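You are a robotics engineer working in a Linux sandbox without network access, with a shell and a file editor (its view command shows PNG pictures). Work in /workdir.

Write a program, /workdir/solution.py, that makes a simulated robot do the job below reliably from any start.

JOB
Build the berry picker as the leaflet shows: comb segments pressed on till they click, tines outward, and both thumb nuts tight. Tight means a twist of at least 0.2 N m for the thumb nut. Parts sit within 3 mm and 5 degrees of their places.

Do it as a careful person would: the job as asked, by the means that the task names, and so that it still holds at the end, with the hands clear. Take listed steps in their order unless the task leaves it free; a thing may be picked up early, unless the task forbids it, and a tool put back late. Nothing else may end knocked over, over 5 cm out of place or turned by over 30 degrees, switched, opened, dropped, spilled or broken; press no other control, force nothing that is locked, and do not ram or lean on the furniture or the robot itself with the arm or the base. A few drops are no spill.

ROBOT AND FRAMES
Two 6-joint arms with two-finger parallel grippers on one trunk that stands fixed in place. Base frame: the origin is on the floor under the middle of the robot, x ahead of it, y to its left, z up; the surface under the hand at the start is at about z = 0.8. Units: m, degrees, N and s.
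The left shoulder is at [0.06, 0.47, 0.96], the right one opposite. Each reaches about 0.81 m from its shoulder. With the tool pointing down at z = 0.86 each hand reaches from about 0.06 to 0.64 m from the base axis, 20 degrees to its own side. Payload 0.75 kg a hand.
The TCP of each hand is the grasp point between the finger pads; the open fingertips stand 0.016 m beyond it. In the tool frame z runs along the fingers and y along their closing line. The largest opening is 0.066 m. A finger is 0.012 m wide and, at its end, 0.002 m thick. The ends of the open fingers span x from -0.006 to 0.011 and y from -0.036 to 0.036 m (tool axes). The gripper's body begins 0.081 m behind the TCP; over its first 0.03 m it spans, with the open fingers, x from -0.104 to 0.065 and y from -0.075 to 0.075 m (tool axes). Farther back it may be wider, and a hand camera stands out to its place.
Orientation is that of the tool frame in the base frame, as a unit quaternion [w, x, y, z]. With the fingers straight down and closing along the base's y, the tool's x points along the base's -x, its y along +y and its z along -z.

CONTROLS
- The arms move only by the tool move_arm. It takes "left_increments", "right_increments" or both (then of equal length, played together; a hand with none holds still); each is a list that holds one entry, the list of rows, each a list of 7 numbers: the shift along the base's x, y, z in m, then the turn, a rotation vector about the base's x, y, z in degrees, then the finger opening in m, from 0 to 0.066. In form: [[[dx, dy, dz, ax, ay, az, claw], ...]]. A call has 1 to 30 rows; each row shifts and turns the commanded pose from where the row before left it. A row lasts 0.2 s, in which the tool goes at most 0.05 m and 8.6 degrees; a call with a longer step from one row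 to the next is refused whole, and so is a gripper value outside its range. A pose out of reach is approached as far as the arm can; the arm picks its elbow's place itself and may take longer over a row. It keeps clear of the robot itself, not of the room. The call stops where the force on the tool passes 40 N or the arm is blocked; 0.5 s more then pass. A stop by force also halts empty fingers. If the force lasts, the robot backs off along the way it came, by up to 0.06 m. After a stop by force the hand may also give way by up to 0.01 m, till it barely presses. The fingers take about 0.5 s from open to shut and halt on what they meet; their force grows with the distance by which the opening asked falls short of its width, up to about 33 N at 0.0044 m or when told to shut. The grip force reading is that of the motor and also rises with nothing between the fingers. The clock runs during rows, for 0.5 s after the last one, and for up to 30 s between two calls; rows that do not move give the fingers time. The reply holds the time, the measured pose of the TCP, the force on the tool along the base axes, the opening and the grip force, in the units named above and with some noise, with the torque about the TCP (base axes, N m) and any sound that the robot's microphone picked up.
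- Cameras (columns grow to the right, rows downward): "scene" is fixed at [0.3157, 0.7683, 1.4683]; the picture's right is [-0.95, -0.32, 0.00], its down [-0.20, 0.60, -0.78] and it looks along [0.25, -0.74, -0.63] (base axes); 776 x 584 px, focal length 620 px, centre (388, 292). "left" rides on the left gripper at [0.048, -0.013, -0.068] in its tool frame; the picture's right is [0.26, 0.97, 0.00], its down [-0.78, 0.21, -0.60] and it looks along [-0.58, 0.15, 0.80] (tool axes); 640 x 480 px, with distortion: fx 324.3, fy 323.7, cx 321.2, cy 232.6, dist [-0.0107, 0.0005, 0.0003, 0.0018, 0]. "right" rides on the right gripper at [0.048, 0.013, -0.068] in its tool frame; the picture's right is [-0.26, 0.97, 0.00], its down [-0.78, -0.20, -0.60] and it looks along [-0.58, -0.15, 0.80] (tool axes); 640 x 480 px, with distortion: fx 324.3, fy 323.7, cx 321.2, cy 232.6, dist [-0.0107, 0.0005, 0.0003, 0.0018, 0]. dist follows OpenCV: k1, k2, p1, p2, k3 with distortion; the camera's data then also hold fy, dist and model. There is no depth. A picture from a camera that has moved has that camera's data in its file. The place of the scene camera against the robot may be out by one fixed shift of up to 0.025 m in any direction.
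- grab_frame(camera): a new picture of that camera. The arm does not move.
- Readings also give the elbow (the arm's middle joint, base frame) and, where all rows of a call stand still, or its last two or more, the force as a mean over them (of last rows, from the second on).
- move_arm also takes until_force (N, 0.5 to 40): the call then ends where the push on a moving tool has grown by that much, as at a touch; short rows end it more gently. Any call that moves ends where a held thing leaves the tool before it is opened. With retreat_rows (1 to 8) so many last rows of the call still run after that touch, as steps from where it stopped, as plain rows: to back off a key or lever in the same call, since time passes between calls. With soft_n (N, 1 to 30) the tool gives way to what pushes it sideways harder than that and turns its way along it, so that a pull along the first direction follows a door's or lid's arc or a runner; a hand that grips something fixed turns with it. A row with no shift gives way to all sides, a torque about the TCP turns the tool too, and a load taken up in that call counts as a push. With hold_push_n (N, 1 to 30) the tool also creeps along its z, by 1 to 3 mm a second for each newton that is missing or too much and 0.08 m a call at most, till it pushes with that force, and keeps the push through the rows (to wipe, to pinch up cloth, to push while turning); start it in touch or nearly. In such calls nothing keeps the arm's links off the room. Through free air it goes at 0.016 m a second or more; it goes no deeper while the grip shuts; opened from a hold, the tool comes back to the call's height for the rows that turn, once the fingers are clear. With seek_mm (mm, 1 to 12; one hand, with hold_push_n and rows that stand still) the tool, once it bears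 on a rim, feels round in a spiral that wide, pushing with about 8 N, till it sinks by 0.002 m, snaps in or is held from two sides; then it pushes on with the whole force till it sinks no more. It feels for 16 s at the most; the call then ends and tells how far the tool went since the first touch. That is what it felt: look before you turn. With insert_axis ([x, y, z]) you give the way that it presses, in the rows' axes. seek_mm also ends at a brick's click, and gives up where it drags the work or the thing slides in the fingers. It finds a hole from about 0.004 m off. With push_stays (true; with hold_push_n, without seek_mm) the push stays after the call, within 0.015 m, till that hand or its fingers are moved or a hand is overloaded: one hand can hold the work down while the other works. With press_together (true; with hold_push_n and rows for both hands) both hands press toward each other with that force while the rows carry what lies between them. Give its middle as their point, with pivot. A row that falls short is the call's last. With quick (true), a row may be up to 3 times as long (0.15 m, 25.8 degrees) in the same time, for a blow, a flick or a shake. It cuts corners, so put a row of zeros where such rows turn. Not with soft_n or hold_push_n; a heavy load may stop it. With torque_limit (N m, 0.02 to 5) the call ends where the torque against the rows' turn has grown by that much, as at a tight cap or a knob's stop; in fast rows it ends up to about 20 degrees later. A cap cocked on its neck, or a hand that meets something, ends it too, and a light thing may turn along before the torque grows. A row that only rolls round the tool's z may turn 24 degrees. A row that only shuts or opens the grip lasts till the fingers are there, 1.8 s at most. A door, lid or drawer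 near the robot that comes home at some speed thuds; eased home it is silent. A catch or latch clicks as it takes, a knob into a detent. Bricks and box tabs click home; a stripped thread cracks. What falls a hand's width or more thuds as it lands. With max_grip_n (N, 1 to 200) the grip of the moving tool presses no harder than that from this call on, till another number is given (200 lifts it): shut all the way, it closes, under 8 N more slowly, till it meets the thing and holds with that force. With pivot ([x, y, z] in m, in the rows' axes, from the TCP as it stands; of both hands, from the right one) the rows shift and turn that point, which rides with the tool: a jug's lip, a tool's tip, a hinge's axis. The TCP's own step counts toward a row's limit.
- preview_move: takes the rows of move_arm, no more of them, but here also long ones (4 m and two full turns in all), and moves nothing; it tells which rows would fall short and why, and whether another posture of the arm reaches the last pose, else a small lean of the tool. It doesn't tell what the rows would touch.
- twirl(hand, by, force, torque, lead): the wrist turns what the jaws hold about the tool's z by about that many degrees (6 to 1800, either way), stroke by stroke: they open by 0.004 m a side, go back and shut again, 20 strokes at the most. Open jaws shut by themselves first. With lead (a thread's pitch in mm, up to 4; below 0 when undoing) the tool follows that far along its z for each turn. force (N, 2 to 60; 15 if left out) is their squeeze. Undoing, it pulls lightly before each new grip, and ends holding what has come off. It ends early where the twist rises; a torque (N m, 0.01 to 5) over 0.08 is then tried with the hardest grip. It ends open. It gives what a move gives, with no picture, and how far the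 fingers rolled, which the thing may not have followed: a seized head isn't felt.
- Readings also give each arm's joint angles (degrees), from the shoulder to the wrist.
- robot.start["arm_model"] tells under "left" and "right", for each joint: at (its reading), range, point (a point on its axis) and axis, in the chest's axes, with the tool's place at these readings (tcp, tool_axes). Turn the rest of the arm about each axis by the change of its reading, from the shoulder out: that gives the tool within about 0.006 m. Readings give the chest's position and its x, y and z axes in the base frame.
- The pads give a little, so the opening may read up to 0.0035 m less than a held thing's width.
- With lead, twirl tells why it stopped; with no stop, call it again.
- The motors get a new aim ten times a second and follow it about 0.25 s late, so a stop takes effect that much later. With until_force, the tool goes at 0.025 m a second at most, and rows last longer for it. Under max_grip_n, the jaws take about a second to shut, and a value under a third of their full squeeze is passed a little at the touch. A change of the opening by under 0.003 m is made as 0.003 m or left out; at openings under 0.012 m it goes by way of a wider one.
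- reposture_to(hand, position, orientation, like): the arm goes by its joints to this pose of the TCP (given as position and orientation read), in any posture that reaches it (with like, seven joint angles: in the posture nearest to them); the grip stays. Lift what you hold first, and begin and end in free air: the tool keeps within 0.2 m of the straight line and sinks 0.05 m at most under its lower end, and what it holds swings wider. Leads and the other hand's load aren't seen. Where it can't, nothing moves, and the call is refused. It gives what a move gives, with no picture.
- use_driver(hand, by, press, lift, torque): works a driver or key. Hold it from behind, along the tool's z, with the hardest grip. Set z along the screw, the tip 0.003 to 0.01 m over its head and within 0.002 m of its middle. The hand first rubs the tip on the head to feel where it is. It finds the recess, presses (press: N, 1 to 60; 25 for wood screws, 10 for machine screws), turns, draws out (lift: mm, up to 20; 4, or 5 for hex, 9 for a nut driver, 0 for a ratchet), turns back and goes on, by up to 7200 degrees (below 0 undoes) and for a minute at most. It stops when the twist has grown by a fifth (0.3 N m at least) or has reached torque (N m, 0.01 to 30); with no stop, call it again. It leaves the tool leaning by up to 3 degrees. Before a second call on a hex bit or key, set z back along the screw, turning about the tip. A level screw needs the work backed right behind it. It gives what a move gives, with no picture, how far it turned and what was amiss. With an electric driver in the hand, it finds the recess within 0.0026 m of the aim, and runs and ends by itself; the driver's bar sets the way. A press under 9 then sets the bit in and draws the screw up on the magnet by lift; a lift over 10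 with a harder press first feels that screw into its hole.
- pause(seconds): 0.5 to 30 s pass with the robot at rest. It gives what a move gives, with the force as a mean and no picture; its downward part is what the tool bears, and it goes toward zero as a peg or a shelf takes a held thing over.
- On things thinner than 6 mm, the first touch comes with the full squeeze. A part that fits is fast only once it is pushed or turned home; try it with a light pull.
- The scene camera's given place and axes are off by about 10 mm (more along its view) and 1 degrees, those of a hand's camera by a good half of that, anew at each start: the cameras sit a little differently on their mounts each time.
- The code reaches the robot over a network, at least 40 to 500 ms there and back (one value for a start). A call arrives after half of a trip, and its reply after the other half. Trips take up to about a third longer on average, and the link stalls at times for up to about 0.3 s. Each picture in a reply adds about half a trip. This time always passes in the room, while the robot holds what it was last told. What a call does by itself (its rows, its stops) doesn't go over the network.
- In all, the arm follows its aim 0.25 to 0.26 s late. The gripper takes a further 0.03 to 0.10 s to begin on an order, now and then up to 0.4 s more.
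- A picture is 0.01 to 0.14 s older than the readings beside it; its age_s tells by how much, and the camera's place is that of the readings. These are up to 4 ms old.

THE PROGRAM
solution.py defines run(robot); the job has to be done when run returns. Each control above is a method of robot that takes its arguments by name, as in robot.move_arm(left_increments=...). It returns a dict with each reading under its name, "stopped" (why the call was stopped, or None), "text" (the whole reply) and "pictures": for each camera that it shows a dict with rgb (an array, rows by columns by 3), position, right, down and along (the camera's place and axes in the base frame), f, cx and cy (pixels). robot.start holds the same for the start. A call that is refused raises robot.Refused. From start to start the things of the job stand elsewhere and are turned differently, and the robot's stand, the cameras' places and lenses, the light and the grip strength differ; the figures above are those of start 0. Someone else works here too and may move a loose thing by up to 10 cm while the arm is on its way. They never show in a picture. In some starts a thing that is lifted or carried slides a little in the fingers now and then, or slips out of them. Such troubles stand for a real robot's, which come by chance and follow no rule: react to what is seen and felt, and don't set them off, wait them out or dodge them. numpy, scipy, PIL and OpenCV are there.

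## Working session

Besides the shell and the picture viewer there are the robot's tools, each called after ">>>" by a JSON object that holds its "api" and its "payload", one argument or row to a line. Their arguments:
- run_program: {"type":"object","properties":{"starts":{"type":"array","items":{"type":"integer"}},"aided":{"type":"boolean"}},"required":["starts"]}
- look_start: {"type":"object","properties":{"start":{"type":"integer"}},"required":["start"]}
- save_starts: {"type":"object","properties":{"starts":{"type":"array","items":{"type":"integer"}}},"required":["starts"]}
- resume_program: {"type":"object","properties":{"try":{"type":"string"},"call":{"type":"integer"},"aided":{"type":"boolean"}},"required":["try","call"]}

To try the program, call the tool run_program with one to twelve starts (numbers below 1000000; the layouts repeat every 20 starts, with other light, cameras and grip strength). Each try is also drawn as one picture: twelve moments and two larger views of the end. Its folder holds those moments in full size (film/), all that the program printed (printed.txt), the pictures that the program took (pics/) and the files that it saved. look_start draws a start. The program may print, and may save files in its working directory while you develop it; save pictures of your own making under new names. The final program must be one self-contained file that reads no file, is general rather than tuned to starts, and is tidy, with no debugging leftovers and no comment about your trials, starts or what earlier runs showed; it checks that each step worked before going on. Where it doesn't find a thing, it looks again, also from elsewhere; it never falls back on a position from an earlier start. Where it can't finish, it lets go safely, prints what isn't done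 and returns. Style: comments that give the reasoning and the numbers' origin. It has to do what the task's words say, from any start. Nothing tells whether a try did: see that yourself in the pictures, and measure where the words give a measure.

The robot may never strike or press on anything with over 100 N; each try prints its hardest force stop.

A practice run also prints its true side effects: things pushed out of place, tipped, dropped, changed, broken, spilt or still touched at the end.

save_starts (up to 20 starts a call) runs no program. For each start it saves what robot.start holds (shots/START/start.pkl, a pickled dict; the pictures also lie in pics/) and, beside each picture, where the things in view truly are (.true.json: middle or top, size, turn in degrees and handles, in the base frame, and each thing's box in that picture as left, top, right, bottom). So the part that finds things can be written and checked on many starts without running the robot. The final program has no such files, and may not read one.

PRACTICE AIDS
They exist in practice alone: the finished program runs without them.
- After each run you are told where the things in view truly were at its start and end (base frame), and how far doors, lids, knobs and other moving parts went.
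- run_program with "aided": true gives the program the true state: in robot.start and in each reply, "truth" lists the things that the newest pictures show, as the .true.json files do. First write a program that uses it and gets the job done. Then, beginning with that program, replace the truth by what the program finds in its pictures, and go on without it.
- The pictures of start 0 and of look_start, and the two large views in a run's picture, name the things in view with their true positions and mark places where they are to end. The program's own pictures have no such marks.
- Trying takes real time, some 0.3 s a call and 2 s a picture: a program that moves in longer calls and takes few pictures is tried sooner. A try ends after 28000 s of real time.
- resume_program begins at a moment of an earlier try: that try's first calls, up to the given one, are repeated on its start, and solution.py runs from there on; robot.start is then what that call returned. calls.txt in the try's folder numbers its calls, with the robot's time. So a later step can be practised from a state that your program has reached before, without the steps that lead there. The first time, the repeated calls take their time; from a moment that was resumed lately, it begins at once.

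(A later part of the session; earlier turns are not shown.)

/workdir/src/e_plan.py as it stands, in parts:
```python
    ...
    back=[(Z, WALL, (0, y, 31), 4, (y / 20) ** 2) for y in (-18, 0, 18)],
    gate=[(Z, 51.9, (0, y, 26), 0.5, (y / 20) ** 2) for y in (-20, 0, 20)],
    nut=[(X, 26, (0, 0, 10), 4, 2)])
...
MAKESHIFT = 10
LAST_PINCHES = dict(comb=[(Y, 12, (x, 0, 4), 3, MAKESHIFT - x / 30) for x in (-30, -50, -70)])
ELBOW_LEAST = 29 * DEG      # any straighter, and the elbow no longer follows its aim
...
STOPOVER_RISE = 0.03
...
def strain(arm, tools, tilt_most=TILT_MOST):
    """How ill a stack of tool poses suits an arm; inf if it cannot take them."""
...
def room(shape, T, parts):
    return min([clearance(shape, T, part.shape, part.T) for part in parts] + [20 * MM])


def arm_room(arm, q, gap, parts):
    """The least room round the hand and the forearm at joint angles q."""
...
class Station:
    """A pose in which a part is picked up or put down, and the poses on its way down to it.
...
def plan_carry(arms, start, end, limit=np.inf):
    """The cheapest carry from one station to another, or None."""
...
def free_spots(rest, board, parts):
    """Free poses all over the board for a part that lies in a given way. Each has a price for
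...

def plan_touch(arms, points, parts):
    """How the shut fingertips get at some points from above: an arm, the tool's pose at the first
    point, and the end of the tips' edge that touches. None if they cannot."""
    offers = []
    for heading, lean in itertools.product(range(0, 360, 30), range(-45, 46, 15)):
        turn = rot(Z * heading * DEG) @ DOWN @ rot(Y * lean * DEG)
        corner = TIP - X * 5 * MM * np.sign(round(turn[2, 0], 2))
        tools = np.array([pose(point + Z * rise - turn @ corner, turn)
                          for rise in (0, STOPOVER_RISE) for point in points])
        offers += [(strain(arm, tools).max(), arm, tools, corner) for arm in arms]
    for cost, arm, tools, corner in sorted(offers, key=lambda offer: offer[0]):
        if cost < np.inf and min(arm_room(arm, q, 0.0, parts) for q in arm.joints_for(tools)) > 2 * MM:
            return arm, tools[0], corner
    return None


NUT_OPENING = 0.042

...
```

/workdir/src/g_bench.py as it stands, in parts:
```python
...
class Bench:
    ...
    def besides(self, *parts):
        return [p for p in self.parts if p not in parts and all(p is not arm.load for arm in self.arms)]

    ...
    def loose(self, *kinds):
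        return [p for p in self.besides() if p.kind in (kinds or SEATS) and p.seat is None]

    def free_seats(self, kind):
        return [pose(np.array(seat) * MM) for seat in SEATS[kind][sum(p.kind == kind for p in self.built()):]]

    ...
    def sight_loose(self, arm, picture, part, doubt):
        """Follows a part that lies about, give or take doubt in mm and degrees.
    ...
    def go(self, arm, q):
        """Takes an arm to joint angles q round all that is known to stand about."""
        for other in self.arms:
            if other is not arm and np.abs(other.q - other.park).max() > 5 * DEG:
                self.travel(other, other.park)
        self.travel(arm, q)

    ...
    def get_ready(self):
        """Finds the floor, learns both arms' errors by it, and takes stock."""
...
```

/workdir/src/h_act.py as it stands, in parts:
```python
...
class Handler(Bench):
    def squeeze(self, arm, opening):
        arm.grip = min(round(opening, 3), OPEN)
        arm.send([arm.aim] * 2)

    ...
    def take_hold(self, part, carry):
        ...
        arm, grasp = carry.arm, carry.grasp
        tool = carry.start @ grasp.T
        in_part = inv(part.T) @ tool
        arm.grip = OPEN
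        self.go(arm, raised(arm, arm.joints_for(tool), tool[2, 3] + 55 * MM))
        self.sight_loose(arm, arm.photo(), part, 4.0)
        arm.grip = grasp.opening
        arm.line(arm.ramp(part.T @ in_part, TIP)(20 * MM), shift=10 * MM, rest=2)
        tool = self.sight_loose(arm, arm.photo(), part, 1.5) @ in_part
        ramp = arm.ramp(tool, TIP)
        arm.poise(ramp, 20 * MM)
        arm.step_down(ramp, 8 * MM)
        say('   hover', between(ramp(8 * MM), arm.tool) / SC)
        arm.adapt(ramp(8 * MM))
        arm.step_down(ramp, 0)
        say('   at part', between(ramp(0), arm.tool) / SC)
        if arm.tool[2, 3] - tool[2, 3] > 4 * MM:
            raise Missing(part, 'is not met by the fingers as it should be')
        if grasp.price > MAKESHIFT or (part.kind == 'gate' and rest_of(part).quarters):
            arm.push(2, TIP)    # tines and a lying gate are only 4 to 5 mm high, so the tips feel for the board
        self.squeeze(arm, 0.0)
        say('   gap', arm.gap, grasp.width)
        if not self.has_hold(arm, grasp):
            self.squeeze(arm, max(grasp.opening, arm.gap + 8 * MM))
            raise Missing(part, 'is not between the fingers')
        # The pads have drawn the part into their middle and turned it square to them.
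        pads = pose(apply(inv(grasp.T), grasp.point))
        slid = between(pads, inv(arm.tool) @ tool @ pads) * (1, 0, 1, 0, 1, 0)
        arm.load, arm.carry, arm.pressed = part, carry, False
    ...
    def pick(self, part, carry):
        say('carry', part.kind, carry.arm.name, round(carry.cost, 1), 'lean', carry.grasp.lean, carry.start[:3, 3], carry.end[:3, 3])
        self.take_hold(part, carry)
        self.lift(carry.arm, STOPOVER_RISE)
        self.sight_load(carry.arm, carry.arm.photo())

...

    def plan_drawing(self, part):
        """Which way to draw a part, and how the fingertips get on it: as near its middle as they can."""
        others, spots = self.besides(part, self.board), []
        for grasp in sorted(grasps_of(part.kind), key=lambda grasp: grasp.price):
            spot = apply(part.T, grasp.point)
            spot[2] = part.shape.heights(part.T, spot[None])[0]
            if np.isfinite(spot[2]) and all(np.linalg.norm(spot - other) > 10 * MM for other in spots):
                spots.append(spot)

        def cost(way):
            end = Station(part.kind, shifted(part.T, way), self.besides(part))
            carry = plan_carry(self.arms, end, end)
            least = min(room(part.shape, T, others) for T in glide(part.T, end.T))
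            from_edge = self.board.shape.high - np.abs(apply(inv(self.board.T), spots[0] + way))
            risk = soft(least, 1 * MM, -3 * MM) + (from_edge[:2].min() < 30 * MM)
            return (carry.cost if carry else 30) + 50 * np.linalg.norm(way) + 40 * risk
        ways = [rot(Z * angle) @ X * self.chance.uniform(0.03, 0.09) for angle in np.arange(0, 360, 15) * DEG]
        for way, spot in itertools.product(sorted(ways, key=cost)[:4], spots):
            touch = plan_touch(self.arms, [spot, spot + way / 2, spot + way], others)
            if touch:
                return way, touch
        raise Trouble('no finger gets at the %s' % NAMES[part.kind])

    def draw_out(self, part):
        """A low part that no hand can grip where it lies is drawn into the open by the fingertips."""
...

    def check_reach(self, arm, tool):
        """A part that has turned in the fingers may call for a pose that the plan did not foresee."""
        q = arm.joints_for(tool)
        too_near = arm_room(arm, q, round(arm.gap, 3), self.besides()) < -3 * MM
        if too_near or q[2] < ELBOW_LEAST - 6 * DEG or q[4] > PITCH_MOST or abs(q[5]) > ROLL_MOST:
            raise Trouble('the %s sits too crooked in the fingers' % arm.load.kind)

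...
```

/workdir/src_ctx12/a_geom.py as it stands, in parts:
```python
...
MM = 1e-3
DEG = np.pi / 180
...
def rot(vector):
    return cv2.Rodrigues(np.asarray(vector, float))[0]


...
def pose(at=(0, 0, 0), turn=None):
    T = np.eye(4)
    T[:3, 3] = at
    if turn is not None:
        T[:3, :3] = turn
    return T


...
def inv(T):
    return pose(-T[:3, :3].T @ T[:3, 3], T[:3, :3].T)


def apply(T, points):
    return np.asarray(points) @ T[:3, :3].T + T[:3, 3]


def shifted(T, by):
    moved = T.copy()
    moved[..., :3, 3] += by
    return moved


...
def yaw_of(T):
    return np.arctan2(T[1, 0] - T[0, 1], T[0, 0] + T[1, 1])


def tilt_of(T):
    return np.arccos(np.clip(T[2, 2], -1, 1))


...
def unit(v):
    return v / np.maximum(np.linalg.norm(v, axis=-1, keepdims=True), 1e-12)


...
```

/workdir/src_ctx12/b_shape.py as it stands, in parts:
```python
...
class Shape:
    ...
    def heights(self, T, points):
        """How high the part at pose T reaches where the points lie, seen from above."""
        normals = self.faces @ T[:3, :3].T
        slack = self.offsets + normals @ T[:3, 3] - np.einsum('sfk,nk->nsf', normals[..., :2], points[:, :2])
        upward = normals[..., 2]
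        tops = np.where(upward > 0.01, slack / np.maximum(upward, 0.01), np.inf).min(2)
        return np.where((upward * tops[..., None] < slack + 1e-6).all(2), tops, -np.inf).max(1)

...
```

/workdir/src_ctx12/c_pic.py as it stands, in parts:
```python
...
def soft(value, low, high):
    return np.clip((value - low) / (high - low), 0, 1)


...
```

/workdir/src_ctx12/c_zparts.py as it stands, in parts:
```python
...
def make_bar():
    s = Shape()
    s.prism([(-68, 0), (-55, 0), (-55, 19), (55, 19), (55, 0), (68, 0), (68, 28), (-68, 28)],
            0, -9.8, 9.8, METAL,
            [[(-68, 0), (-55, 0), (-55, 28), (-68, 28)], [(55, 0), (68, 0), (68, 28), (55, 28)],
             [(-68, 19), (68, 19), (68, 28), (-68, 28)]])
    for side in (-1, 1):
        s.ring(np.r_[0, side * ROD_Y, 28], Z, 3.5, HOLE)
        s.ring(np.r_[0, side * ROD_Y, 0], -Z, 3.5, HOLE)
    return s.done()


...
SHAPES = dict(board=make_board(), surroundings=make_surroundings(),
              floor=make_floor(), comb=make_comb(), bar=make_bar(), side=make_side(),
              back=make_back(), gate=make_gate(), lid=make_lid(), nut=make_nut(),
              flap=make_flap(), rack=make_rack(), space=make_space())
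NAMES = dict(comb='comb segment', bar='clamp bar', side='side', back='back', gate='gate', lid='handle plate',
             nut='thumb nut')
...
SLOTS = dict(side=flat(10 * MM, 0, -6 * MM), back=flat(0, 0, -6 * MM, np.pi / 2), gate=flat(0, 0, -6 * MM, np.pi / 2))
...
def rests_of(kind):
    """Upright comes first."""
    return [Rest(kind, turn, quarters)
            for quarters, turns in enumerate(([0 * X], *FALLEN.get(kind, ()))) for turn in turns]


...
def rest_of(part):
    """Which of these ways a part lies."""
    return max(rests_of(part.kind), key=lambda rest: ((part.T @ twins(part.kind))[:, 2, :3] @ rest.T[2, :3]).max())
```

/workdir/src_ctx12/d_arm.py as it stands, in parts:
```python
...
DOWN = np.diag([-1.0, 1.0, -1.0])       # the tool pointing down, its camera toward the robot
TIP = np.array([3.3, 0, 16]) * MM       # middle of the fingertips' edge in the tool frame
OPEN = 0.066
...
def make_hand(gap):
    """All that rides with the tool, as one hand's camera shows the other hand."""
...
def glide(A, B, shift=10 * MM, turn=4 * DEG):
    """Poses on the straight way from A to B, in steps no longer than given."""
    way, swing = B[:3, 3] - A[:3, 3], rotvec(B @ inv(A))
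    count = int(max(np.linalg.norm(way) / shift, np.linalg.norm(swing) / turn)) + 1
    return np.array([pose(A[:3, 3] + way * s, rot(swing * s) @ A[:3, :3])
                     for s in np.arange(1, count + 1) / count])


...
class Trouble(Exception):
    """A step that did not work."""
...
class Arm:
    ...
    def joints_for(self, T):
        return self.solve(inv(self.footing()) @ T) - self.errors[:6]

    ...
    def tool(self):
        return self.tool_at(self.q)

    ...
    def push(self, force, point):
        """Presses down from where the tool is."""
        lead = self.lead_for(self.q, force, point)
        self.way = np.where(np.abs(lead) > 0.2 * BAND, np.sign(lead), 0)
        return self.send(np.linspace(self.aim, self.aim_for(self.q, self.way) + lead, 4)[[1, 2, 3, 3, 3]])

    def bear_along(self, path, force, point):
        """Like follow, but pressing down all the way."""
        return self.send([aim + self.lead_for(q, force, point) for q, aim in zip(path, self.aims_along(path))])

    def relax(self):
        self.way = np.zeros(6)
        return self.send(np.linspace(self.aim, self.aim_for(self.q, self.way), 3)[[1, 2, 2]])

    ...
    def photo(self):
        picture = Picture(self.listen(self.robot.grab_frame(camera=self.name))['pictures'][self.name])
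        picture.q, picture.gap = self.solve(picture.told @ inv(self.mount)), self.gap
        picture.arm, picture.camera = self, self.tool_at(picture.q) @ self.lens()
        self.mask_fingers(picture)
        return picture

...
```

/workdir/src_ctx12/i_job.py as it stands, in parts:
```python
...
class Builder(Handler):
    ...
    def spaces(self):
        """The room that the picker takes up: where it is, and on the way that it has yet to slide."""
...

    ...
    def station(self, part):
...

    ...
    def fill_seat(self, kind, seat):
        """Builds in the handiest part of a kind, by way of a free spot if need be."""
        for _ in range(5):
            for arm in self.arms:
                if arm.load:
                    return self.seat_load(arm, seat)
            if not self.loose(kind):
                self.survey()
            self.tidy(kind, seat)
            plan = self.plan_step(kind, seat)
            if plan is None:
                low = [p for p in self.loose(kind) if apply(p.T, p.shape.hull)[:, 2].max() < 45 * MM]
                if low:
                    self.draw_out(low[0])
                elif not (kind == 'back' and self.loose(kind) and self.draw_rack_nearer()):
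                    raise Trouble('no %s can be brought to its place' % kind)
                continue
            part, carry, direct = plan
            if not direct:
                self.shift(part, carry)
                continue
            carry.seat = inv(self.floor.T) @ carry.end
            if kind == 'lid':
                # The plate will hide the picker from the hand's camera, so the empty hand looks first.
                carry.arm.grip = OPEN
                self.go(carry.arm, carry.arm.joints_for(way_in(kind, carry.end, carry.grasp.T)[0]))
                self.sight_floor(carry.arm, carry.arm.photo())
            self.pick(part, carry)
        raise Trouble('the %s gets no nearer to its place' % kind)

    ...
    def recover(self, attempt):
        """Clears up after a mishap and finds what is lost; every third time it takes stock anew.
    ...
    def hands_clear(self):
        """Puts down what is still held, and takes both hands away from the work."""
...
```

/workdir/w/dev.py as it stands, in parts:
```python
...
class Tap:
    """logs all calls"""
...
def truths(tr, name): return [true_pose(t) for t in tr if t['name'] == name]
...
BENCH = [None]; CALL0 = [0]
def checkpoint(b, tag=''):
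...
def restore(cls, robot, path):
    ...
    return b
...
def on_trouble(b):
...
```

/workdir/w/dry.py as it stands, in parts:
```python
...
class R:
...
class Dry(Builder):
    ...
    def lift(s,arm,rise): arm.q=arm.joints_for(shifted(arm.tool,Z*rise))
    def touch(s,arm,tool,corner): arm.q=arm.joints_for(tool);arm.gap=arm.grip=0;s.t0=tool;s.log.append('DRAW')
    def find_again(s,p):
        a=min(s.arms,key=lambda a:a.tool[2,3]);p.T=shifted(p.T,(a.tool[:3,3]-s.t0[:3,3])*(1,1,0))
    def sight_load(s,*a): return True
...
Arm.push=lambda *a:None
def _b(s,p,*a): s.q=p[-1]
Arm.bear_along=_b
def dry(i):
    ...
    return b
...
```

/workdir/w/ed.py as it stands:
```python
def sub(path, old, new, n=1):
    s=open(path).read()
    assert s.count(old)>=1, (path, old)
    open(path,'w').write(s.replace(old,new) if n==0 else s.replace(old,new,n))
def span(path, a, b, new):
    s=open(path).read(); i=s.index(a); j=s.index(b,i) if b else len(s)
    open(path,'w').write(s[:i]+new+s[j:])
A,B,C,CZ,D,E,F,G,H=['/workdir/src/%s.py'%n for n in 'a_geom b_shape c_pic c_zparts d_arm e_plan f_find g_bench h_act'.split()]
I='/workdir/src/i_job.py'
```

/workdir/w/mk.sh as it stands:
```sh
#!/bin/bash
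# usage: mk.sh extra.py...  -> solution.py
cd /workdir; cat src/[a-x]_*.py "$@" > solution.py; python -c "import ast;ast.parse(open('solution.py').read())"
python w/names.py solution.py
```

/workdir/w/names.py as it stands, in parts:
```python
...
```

```bash
cd /workdir && python - <<'EOF'
import glob,re,numpy as np
for f in sorted(glob.glob('runs/0[34]*_start*/log.txt')):
    if f.endswith(('197/log.txt','199/log.txt')): continue
    L=open(f).read().split('\n');last={}
    for i,l in enumerate(L):
        m=re.match(r'found (\w+) \S+ \[(.*)\] (\S+) (\S+)',l)
        if m: last[m[1]]=(np.array(m[2].split(),float),m[3],m[4])
        m=re.match(r'DRAW OUT (\w+) (\w+) \[(.*)\] \[(.*)\]',l)
        if m:
            nx=next((re.match(r'found (\w+) \S+ \[(.*)\] (\S+) (\S+)',x) for x in L[i:] if x.startswith('found '+m[1])),None)
            if nx: print(f[5:17],m[1],m[2],np.array(m[3].split(),float).round(),'want',np.array(m[4].split(),float)[:2].round(),'got',(np.array(nx[2].split(),float)-last[m[1]][0]),last[m[1]][1:],nx[3],nx[4])
EOF
cat src/f_find.py | sed -n 1,127p
```

```text
036_start100 side left [35. 97. 13.] want [-28.  49.] got [-4.  5.  0.] ('-2', '90') -2 89
036_start100 side left [ 30. 102.  13.] want [21. 36.] got [0. 2. 0.] ('-2', '90') -2 89
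036_start104 gate right [ 112. -231.   26.] want [-30.   8.] got [-26.   3.  -3.] ('-11', '86') -3 85
036_start110 gate right [  34. -250.    8.] want [ 0. 58.] got [ 14.  38. -27.] ('-179', '121') -179 88
036_start110 gate right [  42. -212.    8.] want [-15.  55.] got [-6. 34. -2.] ('-180', '90') 179 88
036_start112 bar right [ -67. -198.   21.] want [ 18. -31.] got [ 10. -14.   1.] ('-174', '86') -174 92
037_start135 nut right [ -44. -171.   14.] want [ -9. -32.] got [-1. -2.  0.] ('27', '178') 89 178
037_start135 nut right [ -45. -172.   14.] want [ -8. -30.] got [-1. -1.  0.] ('-60', '177') 24 178
043_start183 gate right [  36. -139.   24.] want [-27.  16.] got [ -3. -19.   0.] ('52', '67') 64 88
043_start183 gate right [  26. -149.    8.] want [-52.   0.] got [-47.  -3.   1.] ('64', '86') 64 89
043_start185 bar left [-195.  129.    3.] want [42. 72.] got [ 2. 19.  1.] ('0', '92') 0 78
043_start185 bar left [-200.  151.   10.] want [61. 61.] got [ 22. -21.  -8.] ('0', '68') 0 0
043_start191 gate right [  13. -211.    8.] want [ 0. 42.] got [  5.  28. -21.] ('156', '112') 153 101
043_start191 gate right [  20. -182.    8.] want [-22.  38.] got [2. 4. 0.] ('156', '109') 154 109
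043_start191 gate right [  23. -178.    8.] want [-24.  41.] got [2. 1. 0.] ('155', '109') 154 110
043_start191 gate right [  24. -172.   -3.] want [-35. -20.] got [-15. -21.   1.] ('155', '99') 153 87
043_start191 gate right [   9. -193.    8.] want [-29.  29.] got [-2.  2.  1.] ('154', '87') 155 86

# ---------------------------------------------------------------------------
# Searching: pictures are laid onto level planes, where the top edges of an
# upright part look the same from everywhere and can be matched by a stencil.
# ---------------------------------------------------------------------------
CELL = 2 * MM
HEADINGS = np.arange(16) * np.pi / 8


@functools.lru_cache(None)
def stencil(shape):
    """A shape's edges from straight above: points, the headings out of the shape, and their stuff."""
    eye = Z * 100.0
    points, out, _, seen = shape.outline(eye)
    keep = seen & (np.abs(shape.tangents[:, 2]) < 0.3) & (shape.stuff != HOLE) & ~shape.hides(points, eye)
    if WOOD in shape.stuff:
        keep &= shape.stuff != METAL    # the floor's pegs are too fine for the cells
    keep = np.flatnonzero(keep)[::max(keep.sum() // 60, 1)]
    return points[keep], np.arctan2(out[keep, 1], out[keep, 0]), shape.stuff[keep]


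class Overhead:
    """Several pictures of a square or oblong of the work frame."""

    def __init__(self, pictures, middle, half):
        axes = [np.arange(m - h, m + h, CELL) for m, h in zip(middle, half)]
        self.grid = np.stack(np.meshgrid(*axes, indexing='ij'), -1)
        self.pictures, self.known = pictures, {}

    def edges(self, level, stuff):
        """For each heading and cell, how much the pictures show an edge of that stuff there."""
        if (level, stuff) not in self.known:
            points = np.dstack([self.grid, np.full(self.grid.shape[:2], level)])
            total = np.zeros((len(HEADINGS), *points.shape[:2]), np.float32)
            weights = np.full(points.shape[:2], 0.02, np.float32)
            for picture in self.pictures:
                local = apply(inv(picture.camera), points)
                pixels = picture.project(local)
                steep = (picture.camera[2, 3] - level) / np.linalg.norm(local, axis=2)
                weight = np.float32(steep ** 3 * (picture.shows(pixels, 6) & (local[..., 2] > 0.03) & (steep > 0.45)))
                column, row, columns, rows = cv2.boundingRect(np.uint8(weight > 0))
                if min(rows, columns) > 2:
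                    box = np.s_[row:row + rows, column:column + columns]
                    total[:, box[0], box[1]] += weight[box] * edges_by_heading(picture.sample(pixels[box]), stuff)
                    weights += weight
            self.known[level, stuff] = np.uint8(255 * total / weights)
        return self.known[level, stuff]

    def shown_in(self, colour, points):
        """The largest share of the points that any one picture shows in a colour."""
        most = 0
        for picture in self.pictures:
            pixels = picture.project(apply(inv(picture.camera), points))
            u, v, _ = hues(picture.sample(pixels[None])[0])
            suits = {BOARD: (u < -0.03) & (v - u > 0.14), RED: u > 0.3, YELLOW: v - u > 0.2}[colour]
            most = max(most, np.mean(picture.shows(pixels) & suits))
        return most

    def may_be_slot(self, T):
        """Along a rack's slot the board is hidden on both sides."""
        return all(self.shown_in(BOARD, apply(T, np.linspace((-35, y, 6), (35, y, 6), 15) * MM)) < 0.3
                   for y in (-13, 13))

    def has_its_colour(self, kind, T):
        """The edges of the board and the table might pass for those of a plain plate."""
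        shape = SHAPES[kind]
        inside = apply(T, (shape.probes[::9] + shape.middle) / 2)
        return kind not in SLOTS or self.shown_in(shape.stuff[0], inside) > 0.5

    def search(self, shape, height, most, symmetry=1):
        """The likeliest poses of a shape that stands at a height, the best first, with their scores."""
        points, headings, stuff = stencil(shape)
        levels = np.round((points[:, 2] + height) / (3 * MM)) * 3 * MM
        rim = int(np.linalg.norm(points[:, :2], axis=1).max() / CELL) + 1
        maps = {key: np.pad(self.edges(*key), ((0, 0), (rim, rim), (rim, rim))) for key in set(zip(levels, stuff))}
        # Each of the outline's four sides has to be there, or any long edge would pass for a part.
        sides = np.where(stuff == TINE, 4, np.rint(headings / (np.pi / 2)) % 4)
        sides = [np.flatnonzero(sides == side) for side in np.unique(sides)]
        rows, columns = self.grid.shape[:2]
        best, best_yaw = np.zeros((2, rows, columns), np.float32)
        for yaw in np.arange(0, 360 / symmetry, 3) * DEG:
            cells = np.rint((points @ rot(Z * yaw).T)[:, :2] / CELL).astype(int) + rim
            bins = np.rint((headings + yaw) / HEADINGS[1]).astype(int) % len(HEADINGS)
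            score = np.ones((rows, columns), np.float32)
            for side in sides:
                total = np.zeros((rows, columns), np.uint16)
                for i in side:
                    total += maps[levels[i], stuff[i]][bins[i], cells[i, 0]:, cells[i, 1]:][:rows, :columns]
                score *= total * np.float32(0.9 / 255 / len(side)) + np.float32(0.1)
            best_yaw[score > best] = yaw
            best = np.maximum(best, score)
        best, found = best ** (1 / len(sides)), []
        for _ in range(most):
            cell = np.unravel_index(best.argmax(), best.shape)
            found.append((best[cell], flat(*self.grid[cell], height, best_yaw[cell])))
            cv2.circle(best, (int(cell[1]), int(cell[0])), int(11 * MM / CELL), 0, -1)
        return found


def edges_by_heading(colour, stuff):
    u, v, light = hues(colour)
    if stuff == BLACK:      # a comb's head is about as bright as the board, but grey instead of green
        green = (v - u) / 2
        board = np.clip(np.percentile(green, 75), 0.09, 0.2)
        filled = soft(np.abs(green + 0.125 - board), 0.06, 0.025) * soft(light, 5.5, 5.3) * soft(np.abs(u), 0.25, 0.15)
    elif stuff == RED:      # a wall's top often borders on its own flank
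        filled = soft(u, 0.35, 0.55)
    along_x, along_y = (cv2.Sobel(colour, cv2.CV_32F, *order) / 8 for order in ((0, 1), (1, 0)))
    xx, yy, xy = (along_x ** 2).sum(2), (along_y ** 2).sum(2), (along_x * along_y).sum(2)
    heading = 0.5 * np.arctan2(2 * xy, xx - yy)
    contrast = (xx + yy) / (4.0 + 0.06 * colour.mean(2)) ** 2
    rows, columns = np.indices(heading.shape, np.float32)

    def beside(image):
        return (cv2.remap(image, columns + step * np.sin(heading), rows + step * np.cos(heading),
                          cv2.INTER_LINEAR, borderMode=cv2.BORDER_REPLICATE) for step in (-1.5, 1.5))
    agree = np.cos(heading - np.float32(HEADINGS)[:, None, None])
    if stuff in (BLACK, RED):
        behind, ahead = beside(np.float32(filled))
        suits = np.where(agree > 0, behind * (1 - 0.4 * ahead), ahead * (1 - 0.4 * behind))
        contrast *= 4
    else:
        behind, ahead = beside(colour)
        suits = np.where(agree > 0, likeness(stuff, behind, ahead), likeness(stuff, ahead, behind))
    return contrast / (1 + contrast) * suits * soft(np.abs(agree), 0.86, 0.97)
```

```bash
cd /workdir && tail -60 runs/043_start197/log.txt | grep -v "pic \|TRUE" | cut -c1-120 | tail -32; cd w && python - <<'EOF'
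from ed import *
sub(CZ,"""            [[(-68, 0), (-55, 0), (-55, 28), (-68, 28)], [(55, 0), (68, 0), (68, 28), (55, 28)],
             [(-68, 19), (68, 19), (68, 28), (-68, 28)]])""","""            [[(-68, 19), (68, 19), (68, 28), (-68, 28)],
             [(-68, 0), (-55, 0), (-55, 28), (-68, 28)], [(55, 0), (68, 0), (68, 28), (55, 28)]])""")
span(E,"def plan_touch(","NUT_OPENING = ",'''def plan_touch(arms, points, parts, pushed=()):
    """How the shut fingertips get at some points from above: an arm, the tool's pose at the first
    point, and the end of the tips' edge that touches. None if they cannot. Parts that are to be
    pushed along are in the way at the first point only."""
    offers = []
    for heading, lean in itertools.product(range(0, 360, 30), range(-45, 46, 15)):
        turn = rot(Z * heading * DEG) @ DOWN @ rot(Y * lean * DEG)
        corner = TIP - X * 5 * MM * np.sign(round(turn[2, 0], 2))
        tools = np.array([pose(point + Z * rise - turn @ corner, turn)
                          for point in points for rise in (0, STOPOVER_RISE)])
        offers += [(strain(arm, tools).max(), arm, tools, corner) for arm in arms]
    for cost, arm, tools, corner in sorted(offers, key=lambda offer: offer[0]):
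        if (cost < np.inf and room(make_hand(0.0), tools[0], pushed) > 2 * MM
                and all(arm_room(arm, q, 0.0, parts) > 2 * MM for q in arm.joints_for(tools))):
            return arm, tools[0], corner
    return None


def pushing_spots(part, ahead, parts):
    """Where the fingertips may set down to push a part ahead, as (price, point just above the
    ground): behind it, or else on top of it, where they often slip."""
    body, across = apply(part.T, part.shape.corners[0]), np.cross(Z, ahead)
    for aside in (0, -0.15, 0.15, -0.3, 0.3):
        line = body.mean(0) + across * aside * np.ptp(body @ across) - np.outer(np.arange(100) * MM, ahead)
        on_it = line[np.isfinite(part.shape.heights(part.T, line))]
        if len(on_it):
            behind = on_it[-1] - ahead * (7 * MM + 0.4 * np.ptp(apply(part.T, part.shape.hull)[:, 2]))
            for price, spot in ((0, behind), (30, on_it[0])):
                ground = max(SHAPES['board'].low[2], *[p.shape.heights(p.T, spot[None])[0] for p in (part, *parts)])
                yield price + 15 * abs(aside), np.r_[spot[:2], ground + 2.5 * MM]


def plan_pushing(arms, part, board, parts, chance):
    """How to push a part to where a hand can grip it: the fingertips' way, and how they set down.
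    Chance has a part in it, so that a push that has failed is not simply repeated."""
    others, offers = [p for p in parts if p is not board], []
    for angle in np.arange(0, 360, 15) * DEG:
        ahead, length = rot(Z * angle) @ X, chance.uniform(0.03, 0.09)
        end = Station(part.kind, shifted(part.T, ahead * length), parts)
        carry = plan_carry(arms, end, end)
        least = min(room(part.shape, T, others) for T in glide(part.T, end.T))
        from_edge = board.shape.high - np.abs(apply(inv(board.T) @ end.T, part.shape.middle))
        risk = soft(least, 1 * MM, -3 * MM) + 2 * (from_edge[:2].min() < 30 * MM)
        cost = (carry.cost if carry else chance.uniform(20, 60)) + 50 * length + 40 * risk
        # The tips have a gap to close first, and trail their aim: 12 mm in all.
        offers += [(cost + price, spot, ahead * (length + 12 * MM)) for price, spot in pushing_spots(part, ahead, parts)]
    for _, spot, way in sorted(offers, key=lambda offer: offer[0]):
        touch = plan_touch(arms, np.linspace(spot, spot + way, 4), parts, [part])
        if touch:
            return way, touch
    raise Trouble('no finger gets at the %s' % NAMES[part.kind])


''')
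span(H,"    def plan_drawing(self, part):","    def check_reach(",'''    def push_out(self, part):
        """A part that no hand can grip where it lies is pushed into the open by the fingertips."""
        way, (arm, tool, corner) = plan_pushing(self.arms, part, self.board, self.besides(part), self.chance)
        say('DRAW OUT', part.kind, arm.name, apply(tool, corner) / MM, way / MM)
        arm.grip = 0.02
        self.go(arm, arm.joints_for(shifted(tool, Z * STOPOVER_RISE)))
        self.touch(arm, tool, corner)
        arm.push(2.5, corner)
        arm.bear_along(arm.joints_for(glide(arm.tool, shifted(arm.tool, way), 5 * MM)), 2.5, corner)
        say('   PUSHED TO', apply(arm.tool, corner) / MM, arm.reply[arm.name + '_wrist_force'])
        arm.relax()
        arm.line(shifted(arm.tool, -tool[:3, 2] * 15 * MM), shift=5 * MM)
        self.lift(arm, 30 * MM)
        self.find_again(part)

''')
sub(I,"""                low = [p for p in self.loose(kind) if apply(p.T, p.shape.hull)[:, 2].max() < 45 * MM]
                if low:
                    self.draw_out(low[0])
""","""                # A push would only topple a thin part that stands.
                lying = [p for p in self.loose(kind) if kind not in SLOTS or tilt_of(p.T) > 15 * DEG]
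                if lying:
                    self.push_out(lying[0])
""")
sub('/workdir/w/dry.py',"s.log.append('DRAW')","s.log.append('DRAW%s'%(apply(tool,corner)/MM).round())")
sub('/workdir/w/dry.py',"p.T=shifted(p.T,(a.tool[:3,3]-s.t0[:3,3])*(1,1,0))","w=(a.end[:3,3]-s.t0[:3,3])*(1,1,0);w-=unit(w)*.012;p.T=shifted(p.T,w);s.log.append(str((w[:2]/MM).round()))")
sub('/workdir/w/dry.py',"def _b(s,p,*a): s.q=p[-1]","def _b(s,p,*a): s.q=p[-1];s.end=s.tool\nArm.line=lambda *a,**k:None")
EOF
cd ..; for s in 197 199 191 183 185; do echo $s $(grep -E "CHECKPOINT|DRAW OUT" runs/043_start$s/log.txt | grep -B1 -m2 "DRAW" | cut -c1-24 | paste -sd' ') : $(grep "CHECKPOINT.*trouble" runs/043_start$s/log.txt | awk '{print $2}' | paste -sd' '); done
```

```text
         cand lid 0.61 0.31 [-110. -338.   -0.] 0
         cand lid 0.61 0.29 [-110. -338.   -0.] 0
         cand nut 0.70 0.85 [-108. -122.   -0.] 0
         cand nut 0.59 0.78 [-107. -120.   17.] 178
found nut 1.12 [-108. -122.   -0.] 9 0
      no nut 0.93 [-107. -120.   17.] -145 178
found lid 0.92 [-110. -338.   -0.] 96 0
      no lid 0.76 [-110. -338.   -0.] 96 0
      no lid 0.76 [-110. -338.   -0.] 96 0
         cand gate 0.45 0.64 [ -86. -204.    4.] 94
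         cand gate 0.48 0.64 [ -86. -204.    2.] 92
         cand gate 0.41 0.64 [ -85. -204.    7.] 93
         cand gate 0.41 0.62 [ -82. -201.    9.] 86
         cand gate 0.45 0.35 [ -83. -201.    7.] 88
         cand gate 0.37 0.31 [ -45. -169.    9.] 88
found gate 0.75 [ -86. -204.    2.] 35 92
      no gate 0.73 [ -86. -204.    4.] 34 94
      no gate 0.68 [ -85. -204.    7.] 30 93
      no gate 0.68 [ -82. -201.    9.] 32 86
      no gate 0.58 [ -83. -201.    7.] 33 88
      no gate 0.49 [ -45. -169.    9.] -153 88
Trying again: no gate can be brought to its place
CHECKPOINT 1261 trouble 06:03:35 cpu 891 t 3251.7 3298.5
         cand gate 0.37 0.58 [ -84. -203.    8.] 91
         cand gate 0.38 0.62 [ -84. -203.    8.] 87
         cand gate 0.40 0.36 [ -86. -205.    1.] 65
found gate 0.64 [ -84. -203.    8.] 32 87
      no gate 0.62 [ -84. -203.    8.] 30 91
      no gate 0.46 [ -86. -205.    1.] 37 65
Trying again: no gate can be brought to its place
CHECKPOINT 1285 trouble 06:05:13 cpu 930 t 3342.6 3386.8
END too many troubles
197 CHECKPOINT 450 trouble 0 DRAW OUT back right [ -2 -- CHECKPOINT 631 trouble 0 DRAW OUT gate right [ 9 : 221 272 373 387 450 553 631 751 851 984 1082 1205 1261 1285
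199 CHECKPOINT 512 trouble 0 DRAW OUT gate right [ 21 DRAW OUT gate right [ 21 : 45 329 452 512 621 718 766 873 978 1116 1214
191 CHECKPOINT 497 trouble 0 DRAW OUT gate right [ 1 DRAW OUT gate right [ 2 : 256 306 443 497 608
183 CHECKPOINT 679 trouble 0 DRAW OUT gate right [ 3 DRAW OUT gate right [ 2 : 218 295 353 415 581 679
185 CHECKPOINT 274 trouble 0 DRAW OUT bar left [-195. CHECKPOINT 326 trouble 0 DRAW OUT bar left [-200. : 274 326 420 551 609
```

```bash
cd /workdir/w && python - <<'EOF'
from ed import *
sub(E,"    others, offers = [p for p in parts if p is not board], []\n","    offers = []\n")
sub(E,"least = min(room(part.shape, T, others) for T in glide(part.T, end.T))","least = min(room(part.shape, shifted(T, Z * 3 * MM), parts) for T in glide(part.T, end.T))")
sub(E,"cost = (carry.cost if carry else chance.uniform(20, 60)) + 50 * length + 40 * risk","cost = (carry.cost if carry else chance.uniform(20, 60)) + 50 * length + chance.uniform(30, 60) * risk")
sub(E,"""        offers += [(cost + price, spot, ahead * (length + 12 * MM)) for price, spot in pushing_spots(part, ahead, parts)]
""","""        way = ahead * (length + 12 * MM)
        offers += [(cost + price, spot, way) for price, spot in pushing_spots(part, ahead, parts)]
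""")
EOF
cat > t71.py <<'EOF'
from dry import *
for f in sys.argv[1:]:
  for seed in range(2):
    r=R();b=restore(Dry,r,f);b.log=[];b.lifts=0;t0=time.time();b.chance=np.random.default_rng(seed)
    for a in b.arms: a.q=a.park;a.shunned=[]
    for p in b.loose():
        p.lost=False
        if rest_of(p).quarters:
            kind=p.kind
            if not seed: print(f,p.kind,(p.T[:3,3]/MM).round(),round(tilt_of(p.T)/DEG))
    for attempt in range(2):
        try: b.fill_seat(kind,b.free_seats(kind)[0]);break
        except Trouble as e:
            b.log.append('!!%s!!'%e)
            for a in b.arms: a.load=None
    print('   ',' '.join(b.log),round(time.time()-t0),flush=True)
EOF
timeout 550 python t71.py 036_start100/ck_520.pkl 036_start100/ck_631.pkl 043_start197/ck_751.pkl 043_start197/ck_851.pkl 043_start197/ck_984.pkl 043_start199/ck_621.pkl 043_start199/ck_978.pkl 043_start199/ck_1116.pkl
cat > r17.py <<'EOF'


@quiet
def run(robot):
    robot = Tap(robot); n = int(os.getcwd().split('start')[-1]); dice = np.random.default_rng(n); res = []
    b = BENCH[0] = Builder(robot); b.chance = dice
    try:
        b.get_ready()
        robot.grab_frame(camera='scene'); b.truth0 = robot.truth_now
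        b.F = [F for c in robot.calls for F in truths(c['r'].get('truth') or [], 'picker floor')][0]
        checkpoint(b, 'ready')
        for kind in ('nut', 'comb', 'bar', 'gate', ('side', 'back')[n % 2]):
            try:
                part = min(b.loose(kind), key=lambda p: abs(p.T[1, 3]))
                if kind in SLOTS:
                    st = b.station(part); spots, prices = free_spots(rests_of(kind)[-1], b.board.T, b.besides(part) + b.spaces() + [part])
                    spot = spots[np.argmin(prices + 8 * np.linalg.norm(spots[:, :2, 3] - (0, part.T[1, 3] * .6), axis=1))]
                    carry = plan_carry(b.arms, st, st)
                    if not carry: continue
                    arm = carry.arm; b.pick(part, carry)
                    b.go(arm, arm.joints_for(pose(np.r_[spot[:2, 3], .025], part.T[:3, :3] @ rot((X if kind == 'side' else Y) * 25 * DEG)) @ inv(part.T) @ carry.start @ inv(arm.hold)))
                    part.T, part.lost, arm.load = arm.tool @ arm.hold, True, None
                    b.squeeze(arm, OPEN); b.lift(arm, .05); b.find_again(part)
                for k in range(3 if kind == 'gate' else 2 if kind in SLOTS else 1):
                    part = max(b.loose(kind), key=lambda p: tilt_of(p.T) - abs(p.T[1, 3])); known = list(b.parts)
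                    at = apply(part.T, part.shape.middle); b.push_out(part)
                    new = [p for p in b.loose(kind) if p not in known]
                    print('RESULT', kind, round(tilt_of(part.T) / DEG), new and (((apply(new[0].T, part.shape.middle) - at) / MM).round(), round(yaw_of(new[0].T @ inv(part.T)) / DEG), round(tilt_of(new[0].T) / DEG)))
            except (Trouble, ValueError) as e:
                print('RESULT', kind, 'TROUBLE', e); on_trouble(b); b.recover(1)
    except (Trouble, SystemExit) as e: print('END', e)
    b.hands_clear()
    print('.\n.\n.')
EOF
cd .. && w/mk.sh w/dev.py w/r17.py
```

```text
036_start100/ck_520.pkl side [ 34. 126.   6.] 81
    DRAW[51. 50. 74.] [-28.  48.] sdL9> sdL8> sdL3> sdR1 [drag 41] 4
    DRAW[ 37. 143.  20.] [-15. -56.] sdL9> sdL8> sdL3> sdR1 [drag 41] 4
036_start100/ck_631.pkl side [ 29. 135.   6.] 90
    DRAW[46. 63. 74.] [-28.  48.] sdL9> sdL8> sdL3> sdR1 [drag 41] 4
    DRAW[46. 63. 74.] [-21.  37.] sdL9> sdL8> sdL3> sdR1 [drag 41] 4
043_start197/ck_751.pkl gate [  60. -135.    1.] 86
    DRAW[  61. -168.    2.] [41. 71.] DRAW[ 170. -125.    2.] [-56.  56.] DRAW[26. 26. 74.] [ 71. -19.] DRAW[117. -73.   2.] [30. 17.] DRAW[176.  76.   2.] [-16. -61.] !!the gate gets no nearer to its place!! DRAW[119. -75.   2.] [44. 12.] DRAW[ 217. -112.    2.] [-43.  75.] DRAW[121.  76.   2.] [ 19. -32.] DRAW[192. -70.   2.] [-15.  26.] DRAW[182.  69.   2.] [-34. -20.] !!the gate gets no nearer to its place!! 17
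    DRAW[  68. -186.    2.] [15. 55.] DRAW[  81. -135.    2.] [40. 69.] DRAW[149.  75.   2.] [  0. -38.] DRAW[183. -63.   2.] [-51. -14.] DRAW[ 57. -80.   2.] [30.  8.] !!the gate gets no nearer to its place!! DRAW[ 86. -65.   2.] [80. -0.] DRAW[ 199. -112.    2.] [-20.  73.] DRAW[161.  85.   2.] [  9. -33.] DRAW[196. -69.   2.] [-22.  38.] DRAW[148.  90.   2.] [  8. -31.] !!the gate gets no nearer to its place!! 16
043_start197/ck_851.pkl gate [  30. -154.    1.] 86
    DRAW[  15. -144.    2.] [68.  0.] DRAW[ 119. -211.   20.] [22. 83.] DRAW[ 159. -122.    2.] [-13.  47.] DRAW[156. -70.   2.] [ 0. 36.] DRAW[77. 56.  2.] [64.  0.] !!the gate gets no nearer to its place!! DRAW[199.  98.   2.] [-20. -35.] DRAW[181. -79.   2.] [-13.  50.] DRAW[129.  91.   2.] [ 19. -32.] DRAW[142.   8.   2.] [18. 30.] DRAW[171.  24.   2.] [ 0. 53.] !!the gate gets no nearer to its place!! 20
    DRAW[  18. -153.    2.] [84. 22.] DRAW[ 125. -175.    2.] [40. 69.] DRAW[ 192. -113.    2.] [-13.  47.] DRAW[195. -60.   2.] [-19.  32.] DRAW[97. 48.  2.] [30.  8.] !!the gate gets no nearer to its place!! DRAW[175. 112.   2.] [  0. -36.] DRAW[175.  76.   2.] [  0. -31.] DRAW[ 175. -100.    2.] [ 0. 38.] DRAW[175.  83.   2.] [  0. -43.] DRAW[ 175. -105.    2.] [-0. 45.] !!the gate gets no nearer to its place!! 19
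043_start197/ck_984.pkl gate [   4. -167.    0.] 86
    DRAW[  -5. -173.    2.] [58. 33.] DRAW[  71. -167.    2.] [22. 83.] DRAW[ 84. -68.   2.] [ 71. -19.] DRAW[ 164. -103.    2.] [15. 56.] DRAW[162.  14.   5.] [42. 73.] !!the gate gets no nearer to its place!! DRAW[224. 102.   7.] [-52. -14.] DRAW[209.  84.   2.] [-38. -38.] DRAW[111.  72.   2.] [ 19. -32.] DRAW[151.  66.   2.] [ 11. -40.] DRAW[ 204. -109.    2.] [-44.  75.] !!the gate gets no nearer to its place!! 25
    DRAW[  -8. -165.    2.] [84. 22.] DRAW[  90. -167.    2.] [40. 69.] DRAW[130. -98.   2.] [21. 36.] DRAW[160. -80.   2.] [16. 28.] DRAW[198.  60.   2.] [-33. -33.] !!the gate gets no nearer to its place!! DRAW[152. -98.   2.] [14. 54.] DRAW[141.  76.   2.] [  0. -31.] DRAW[157.  71.   2.] [  9. -33.] DRAW[208. -97.   2.] [-22.  38.] DRAW[138.  57.   2.] [  8. -31.] !!the gate gets no nearer to its place!! 19
043_start199/ck_621.pkl gate [   8. -158.   21.] 112
    DRAW[ -57. -137.    2.] [68. -0.] DRAW[  6. -93.   2.] [ 76. -44.] DRAW[ 187. -226.    2.] [-13.  47.] DRAW[ 101. -158.    2.] [30. 17.] DRAW[207. -84.   2.] [-43. -43.] !!the gate gets no nearer to its place!! DRAW[  88. -184.    2.] [30. 17.] DRAW[ 161. -182.    2.] [-0. 45.] DRAW[ 172. -138.    2.] [-17.  62.] DRAW[134. -73.   2.] [10. 37.] DRAW[134. -33.   2.] [17. 30.] !!the gate gets no nearer to its place!! 29
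    DRAW[  76. -160.    2.] [-53.  30.] DRAW[-40. -64.  74.] [ -0. -37.] DRAW[  29. -124.    2.] [-81. -22.] DRAW[-167. -119.    2.] [ 26. -26.] DRAW[-158. -208.    3.] [38. 10.] !!the gate gets no nearer to its place!! DRAW[ -57. -138.    2.] [  0. -32.] DRAW[   2. -251.    2.] [-21.  21.] DRAW[ -90. -148.    2.] [  9. -33.] DRAW[ -45. -266.   11.] [-27.  46.] DRAW[-107. -135.    2.] [  8. -31.] !!the gate gets no nearer to its place!! 66
043_start199/ck_978.pkl gate [  -4. -161.    1.] 87
    DRAW[  56. -141.    2.] [-71.  19.] DRAW[-77. -79.   2.] [ -0. -83.] DRAW[ -98. -237.    2.] [43. 75.] DRAW[ -92. -160.    2.] [30. 17.] DRAW[ -67. -109.    2.] [64. -0.] !!the gate gets no nearer to its place!! DRAW[131. -68.   2.] [-31. -18.] DRAW[  94. -144.    2.] [-64.  17.] DRAW[-115.  -88.    2.] [ 50. -13.] DRAW[  79. -140.    2.] [-40.  11.] DRAW[  38. -112.    2.] [-39.  -0.] !!the gate gets no nearer to its place!! 61
    DRAW[  36. -162.   17.] [-53.  30.] DRAW[  0. -87.   2.] [-62. -36.] DRAW[-111. -103.    2.] [-20. -73.] DRAW[-162. -251.    2.] [23. 40.] DRAW[-153. -210.    2.] [28. 28.] !!the gate gets no nearer to its place!! DRAW[-122. -115.    2.] [ 25. -25.] DRAW[ -85. -137.    2.] [ 16. -27.] DRAW[ -11. -162.    2.] [-78. -45.] DRAW[-118. -278.   11.] [-22.  81.] DRAW[-181. -131.    2.] [ 33. -33.] !!the gate gets no nearer to its place!! 55
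043_start199/ck_1116.pkl gate [ -26. -172.    0.] 86
    DRAW[  15. -102.    2.] [-59. -59.] DRAW[-101. -245.    2.] [22. 83.] DRAW[-58. -84.   2.] [-17. -62.] DRAW[-141. -219.    2.] [30. 17.] DRAW[  -8. -123.    2.] [-22. -22.] !!the gate gets no nearer to its place!! DRAW[ -23. -160.    2.] [-31. -18.] DRAW[-119. -247.    2.] [15. 57.] DRAW[ -94. -189.    2.] [-0. 39.] DRAW[-123.  -85.    2.] [ 53. -53.] DRAW[  24. -168.   17.] [-39.  -0.] !!the gate gets no nearer to its place!! 52
    DRAW[   6. -171.    2.] [-53.  30.] DRAW[-85. -80.   2.] [ -0. -37.] DRAW[ -85. -116.    2.] [ -0. -38.] DRAW[ -24. -176.    2.] [-51. -14.] DRAW[-178. -249.    2.] [53. 53.] !!the gate gets no nearer to its place!! DRAW[-143. -169.    2.] [58. 16.] DRAW[  40. -138.    2.] [-88.  -0.] DRAW[-142. -108.    2.] [ 24. -24.] DRAW[ -64. -119.    2.] [-30. -52.] DRAW[-161. -190.    2.] [ 28. -16.] !!the gate gets no nearer to its place!! 52
```

```bash
cd /workdir/w && python - <<'EOF'
from ed import *
sub(E,"gate=[(Z, 51.9, (0, y, 26), 0.5, (y / 20) ** 2)","gate=[(Z, 51.9, (0, y, 26), -1, (y / 20) ** 2)")
sub(E,"(Y, 12, (x, 0, 4), 3, MAKESHIFT","(Y, 12, (x, 0, 4), 2, MAKESHIFT")
sub(H,"""        tool = self.sight_loose(arm, arm.photo(), part, 1.5) @ in_part
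        ramp = arm.ramp(tool, TIP)
""","""        tool = self.sight_loose(arm, arm.photo(), part, 1.5) @ in_part
        # Tines and a lying gate are only 4 to 5 mm high, so the tips feel for the board. Both are
        # to reach it, although the gate slopes by some 3 degrees on its axle.
        feels = grasp.price > MAKESHIFT or (part.kind == 'gate' and rest_of(part).quarters)
        if feels and abs(tool[2, 1]) < 5 * DEG:
            level = rot(np.cross(Z, tool[:3, 1]) * tool[2, 1]) @ tool[:3, :3]
            tool = pose(apply(tool, TIP) - level @ TIP - Z * 1.5 * MM, level)
        ramp = arm.ramp(tool, TIP)
""")
sub(H,"""        if grasp.price > MAKESHIFT or (part.kind == 'gate' and rest_of(part).quarters):
            arm.push(2, TIP)    # tines and a lying gate are only 4 to 5 mm high, so the tips feel for the board
""","""        if feels:
            arm.push(2.5, TIP)
""")
span(E,"def pushing_spots(","def plan_pushing(",'''def pushing_spots(part, ahead, parts):
    """Where the fingertips may set down to push a part ahead, as (price, point just above the
    ground): behind it, or else on top of it, where they often slip."""
    body, across = apply(part.T, part.shape.corners[0]), np.cross(Z, ahead)
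    berth = 7 * MM + 0.4 * np.ptp(apply(part.T, part.shape.hull)[:, 2])     # the fingers widen upward
    for aside in (0, -0.15, 0.15, -0.3, 0.3):
        line = body.mean(0) + across * aside * np.ptp(body @ across) - np.outer(np.arange(100) * MM, ahead)
        line[:, 2] = part.shape.heights(part.T, line)
        on_it = line[np.isfinite(line[:, 2])]
        if len(on_it):
            yield 30 + 15 * abs(aside), on_it[0] + Z * 2.5 * MM
            behind = on_it[-1] - ahead * berth
            behind[2] = max(SHAPES['board'].low[2],
                            *[p.shape.heights(p.T, behind[None])[0] for p in parts if p.kind in ('board', 'rack')])
            if behind[2] < on_it[-1, 2] - 1 * MM:
                yield 15 * abs(aside), behind + Z * 2.5 * MM


''')
EOF
grep -n "pads = pose(apply" -B3 -A6 ../src/h_act.py; python -c "
from eng import *
t=pose((0,0,0),rot(X*3*DEG)@DOWN);l=rot(np.cross(Z,t[:3,1])*t[2,1])@t[:3,:3];print(t[2,1],l[2,1])"
timeout 550 python t71.py 036_start100/ck_520.pkl 036_start100/ck_631.pkl 043_start197/ck_751.pkl 043_start197/ck_851.pkl 043_start197/ck_984.pkl 043_start199/ck_621.pkl 043_start199/ck_978.pkl 043_start199/ck_1116.pkl
```

```text
56-            self.squeeze(arm, max(grasp.opening, arm.gap + 8 * MM))
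57-            raise Missing(part, 'is not between the fingers')
58-        # The pads have drawn the part into their middle and turned it square to them.
59:        pads = pose(apply(inv(grasp.T), grasp.point))
60-        slid = between(pads, inv(arm.tool) @ tool @ pads) * (1, 0, 1, 0, 1, 0)
61-        arm.load, arm.carry, arm.pressed = part, carry, False
62-        arm.hold = arm.taken = nudge(pads, slid) @ inv(grasp.T @ pads)
63-
64-    def lift(self, arm, rise):
65-        """Straight up; a held part that is on the picker comes clear of all its pegs."""
0.052335956242943835 9.564592585733036e-05
036_start100/ck_520.pkl side [ 34. 126.   6.] 81
    DRAW[ 99. 132.   2.] [-53. -31.] sdL9> sdL8> sdL3> sdR1 [drag 41] 4
    DRAW[ 90. 139.   2.] [-15. -56.] sdL9> sdL8> sdL3> sdR1 [drag 41] 4
036_start100/ck_631.pkl side [ 29. 135.   6.] 90
    DRAW[-49. 108.   2.] [68.  0.] DRAW[ 20. 108.   2.] [48. -0.] sdL9> sdL8> sdL4> sdR1 [drag 41] 7
    DRAW[104.  91.   2.] [-85.  23.] sdL9> sdL8> sdL3> sdR1 [drag 41] 5
043_start197/ck_751.pkl gate [  60. -135.    1.] 86
    gtR2> gtL1 2
    gtR2> gtL1 2
043_start197/ck_851.pkl gate [  30. -154.    1.] 86
    gtR7 0
    gtR7 0
043_start197/ck_984.pkl gate [   4. -167.    0.] 86
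    gtR1> gtR5 3
    gtR1> gtR5 3
043_start199/ck_621.pkl gate [   8. -158.   21.] 112
    DRAW[ -57. -137.    2.] [68. -0.] DRAW[  6. -93.   2.] [ 76. -44.] DRAW[ 147. -219.   21.] [21. 79.] DRAW[178. -59.   2.] [  0. -54.] DRAW[ 202. -197.    2.] [-45.  78.] !!the gate gets no nearer to its place!! DRAW[ 123. -116.    2.] [23. 86.] DRAW[190.  42.   3.] [ -0. -47.] DRAW[167. -80.   2.] [-16.  58.] DRAW[141. -21.   2.] [-0. 38.] DRAW[136. 101.   2.] [-11. -42.] !!the gate gets no nearer to its place!! 29
    DRAW[  76. -160.    2.] [-53.  30.] DRAW[ 29. -85.   2.] [-62. -36.] DRAW[-177.  -99.    2.] [ 39. -23.] DRAW[ -83. -200.    2.] [19. 33.] DRAW[-107. -149.    2.] [38. 10.] !!the gate gets no nearer to its place!! DRAW[ -72. -104.    2.] [ 60. -16.] DRAW[ -12. -120.    2.] [ 53. -14.] DRAW[  41. -142.    2.] [75.  0.] DRAW[ 230. -125.    2.] [-28. -16.] DRAW[ 144. -206.   21.] [19. 70.] !!the gate gets no nearer to its place!! 56
043_start199/ck_978.pkl gate [  -4. -161.    1.] 87
    gtR2 0
    gtR2 0
043_start199/ck_1116.pkl gate [ -26. -172.    0.] 86
    gtR1 0
    gtR1 0
```

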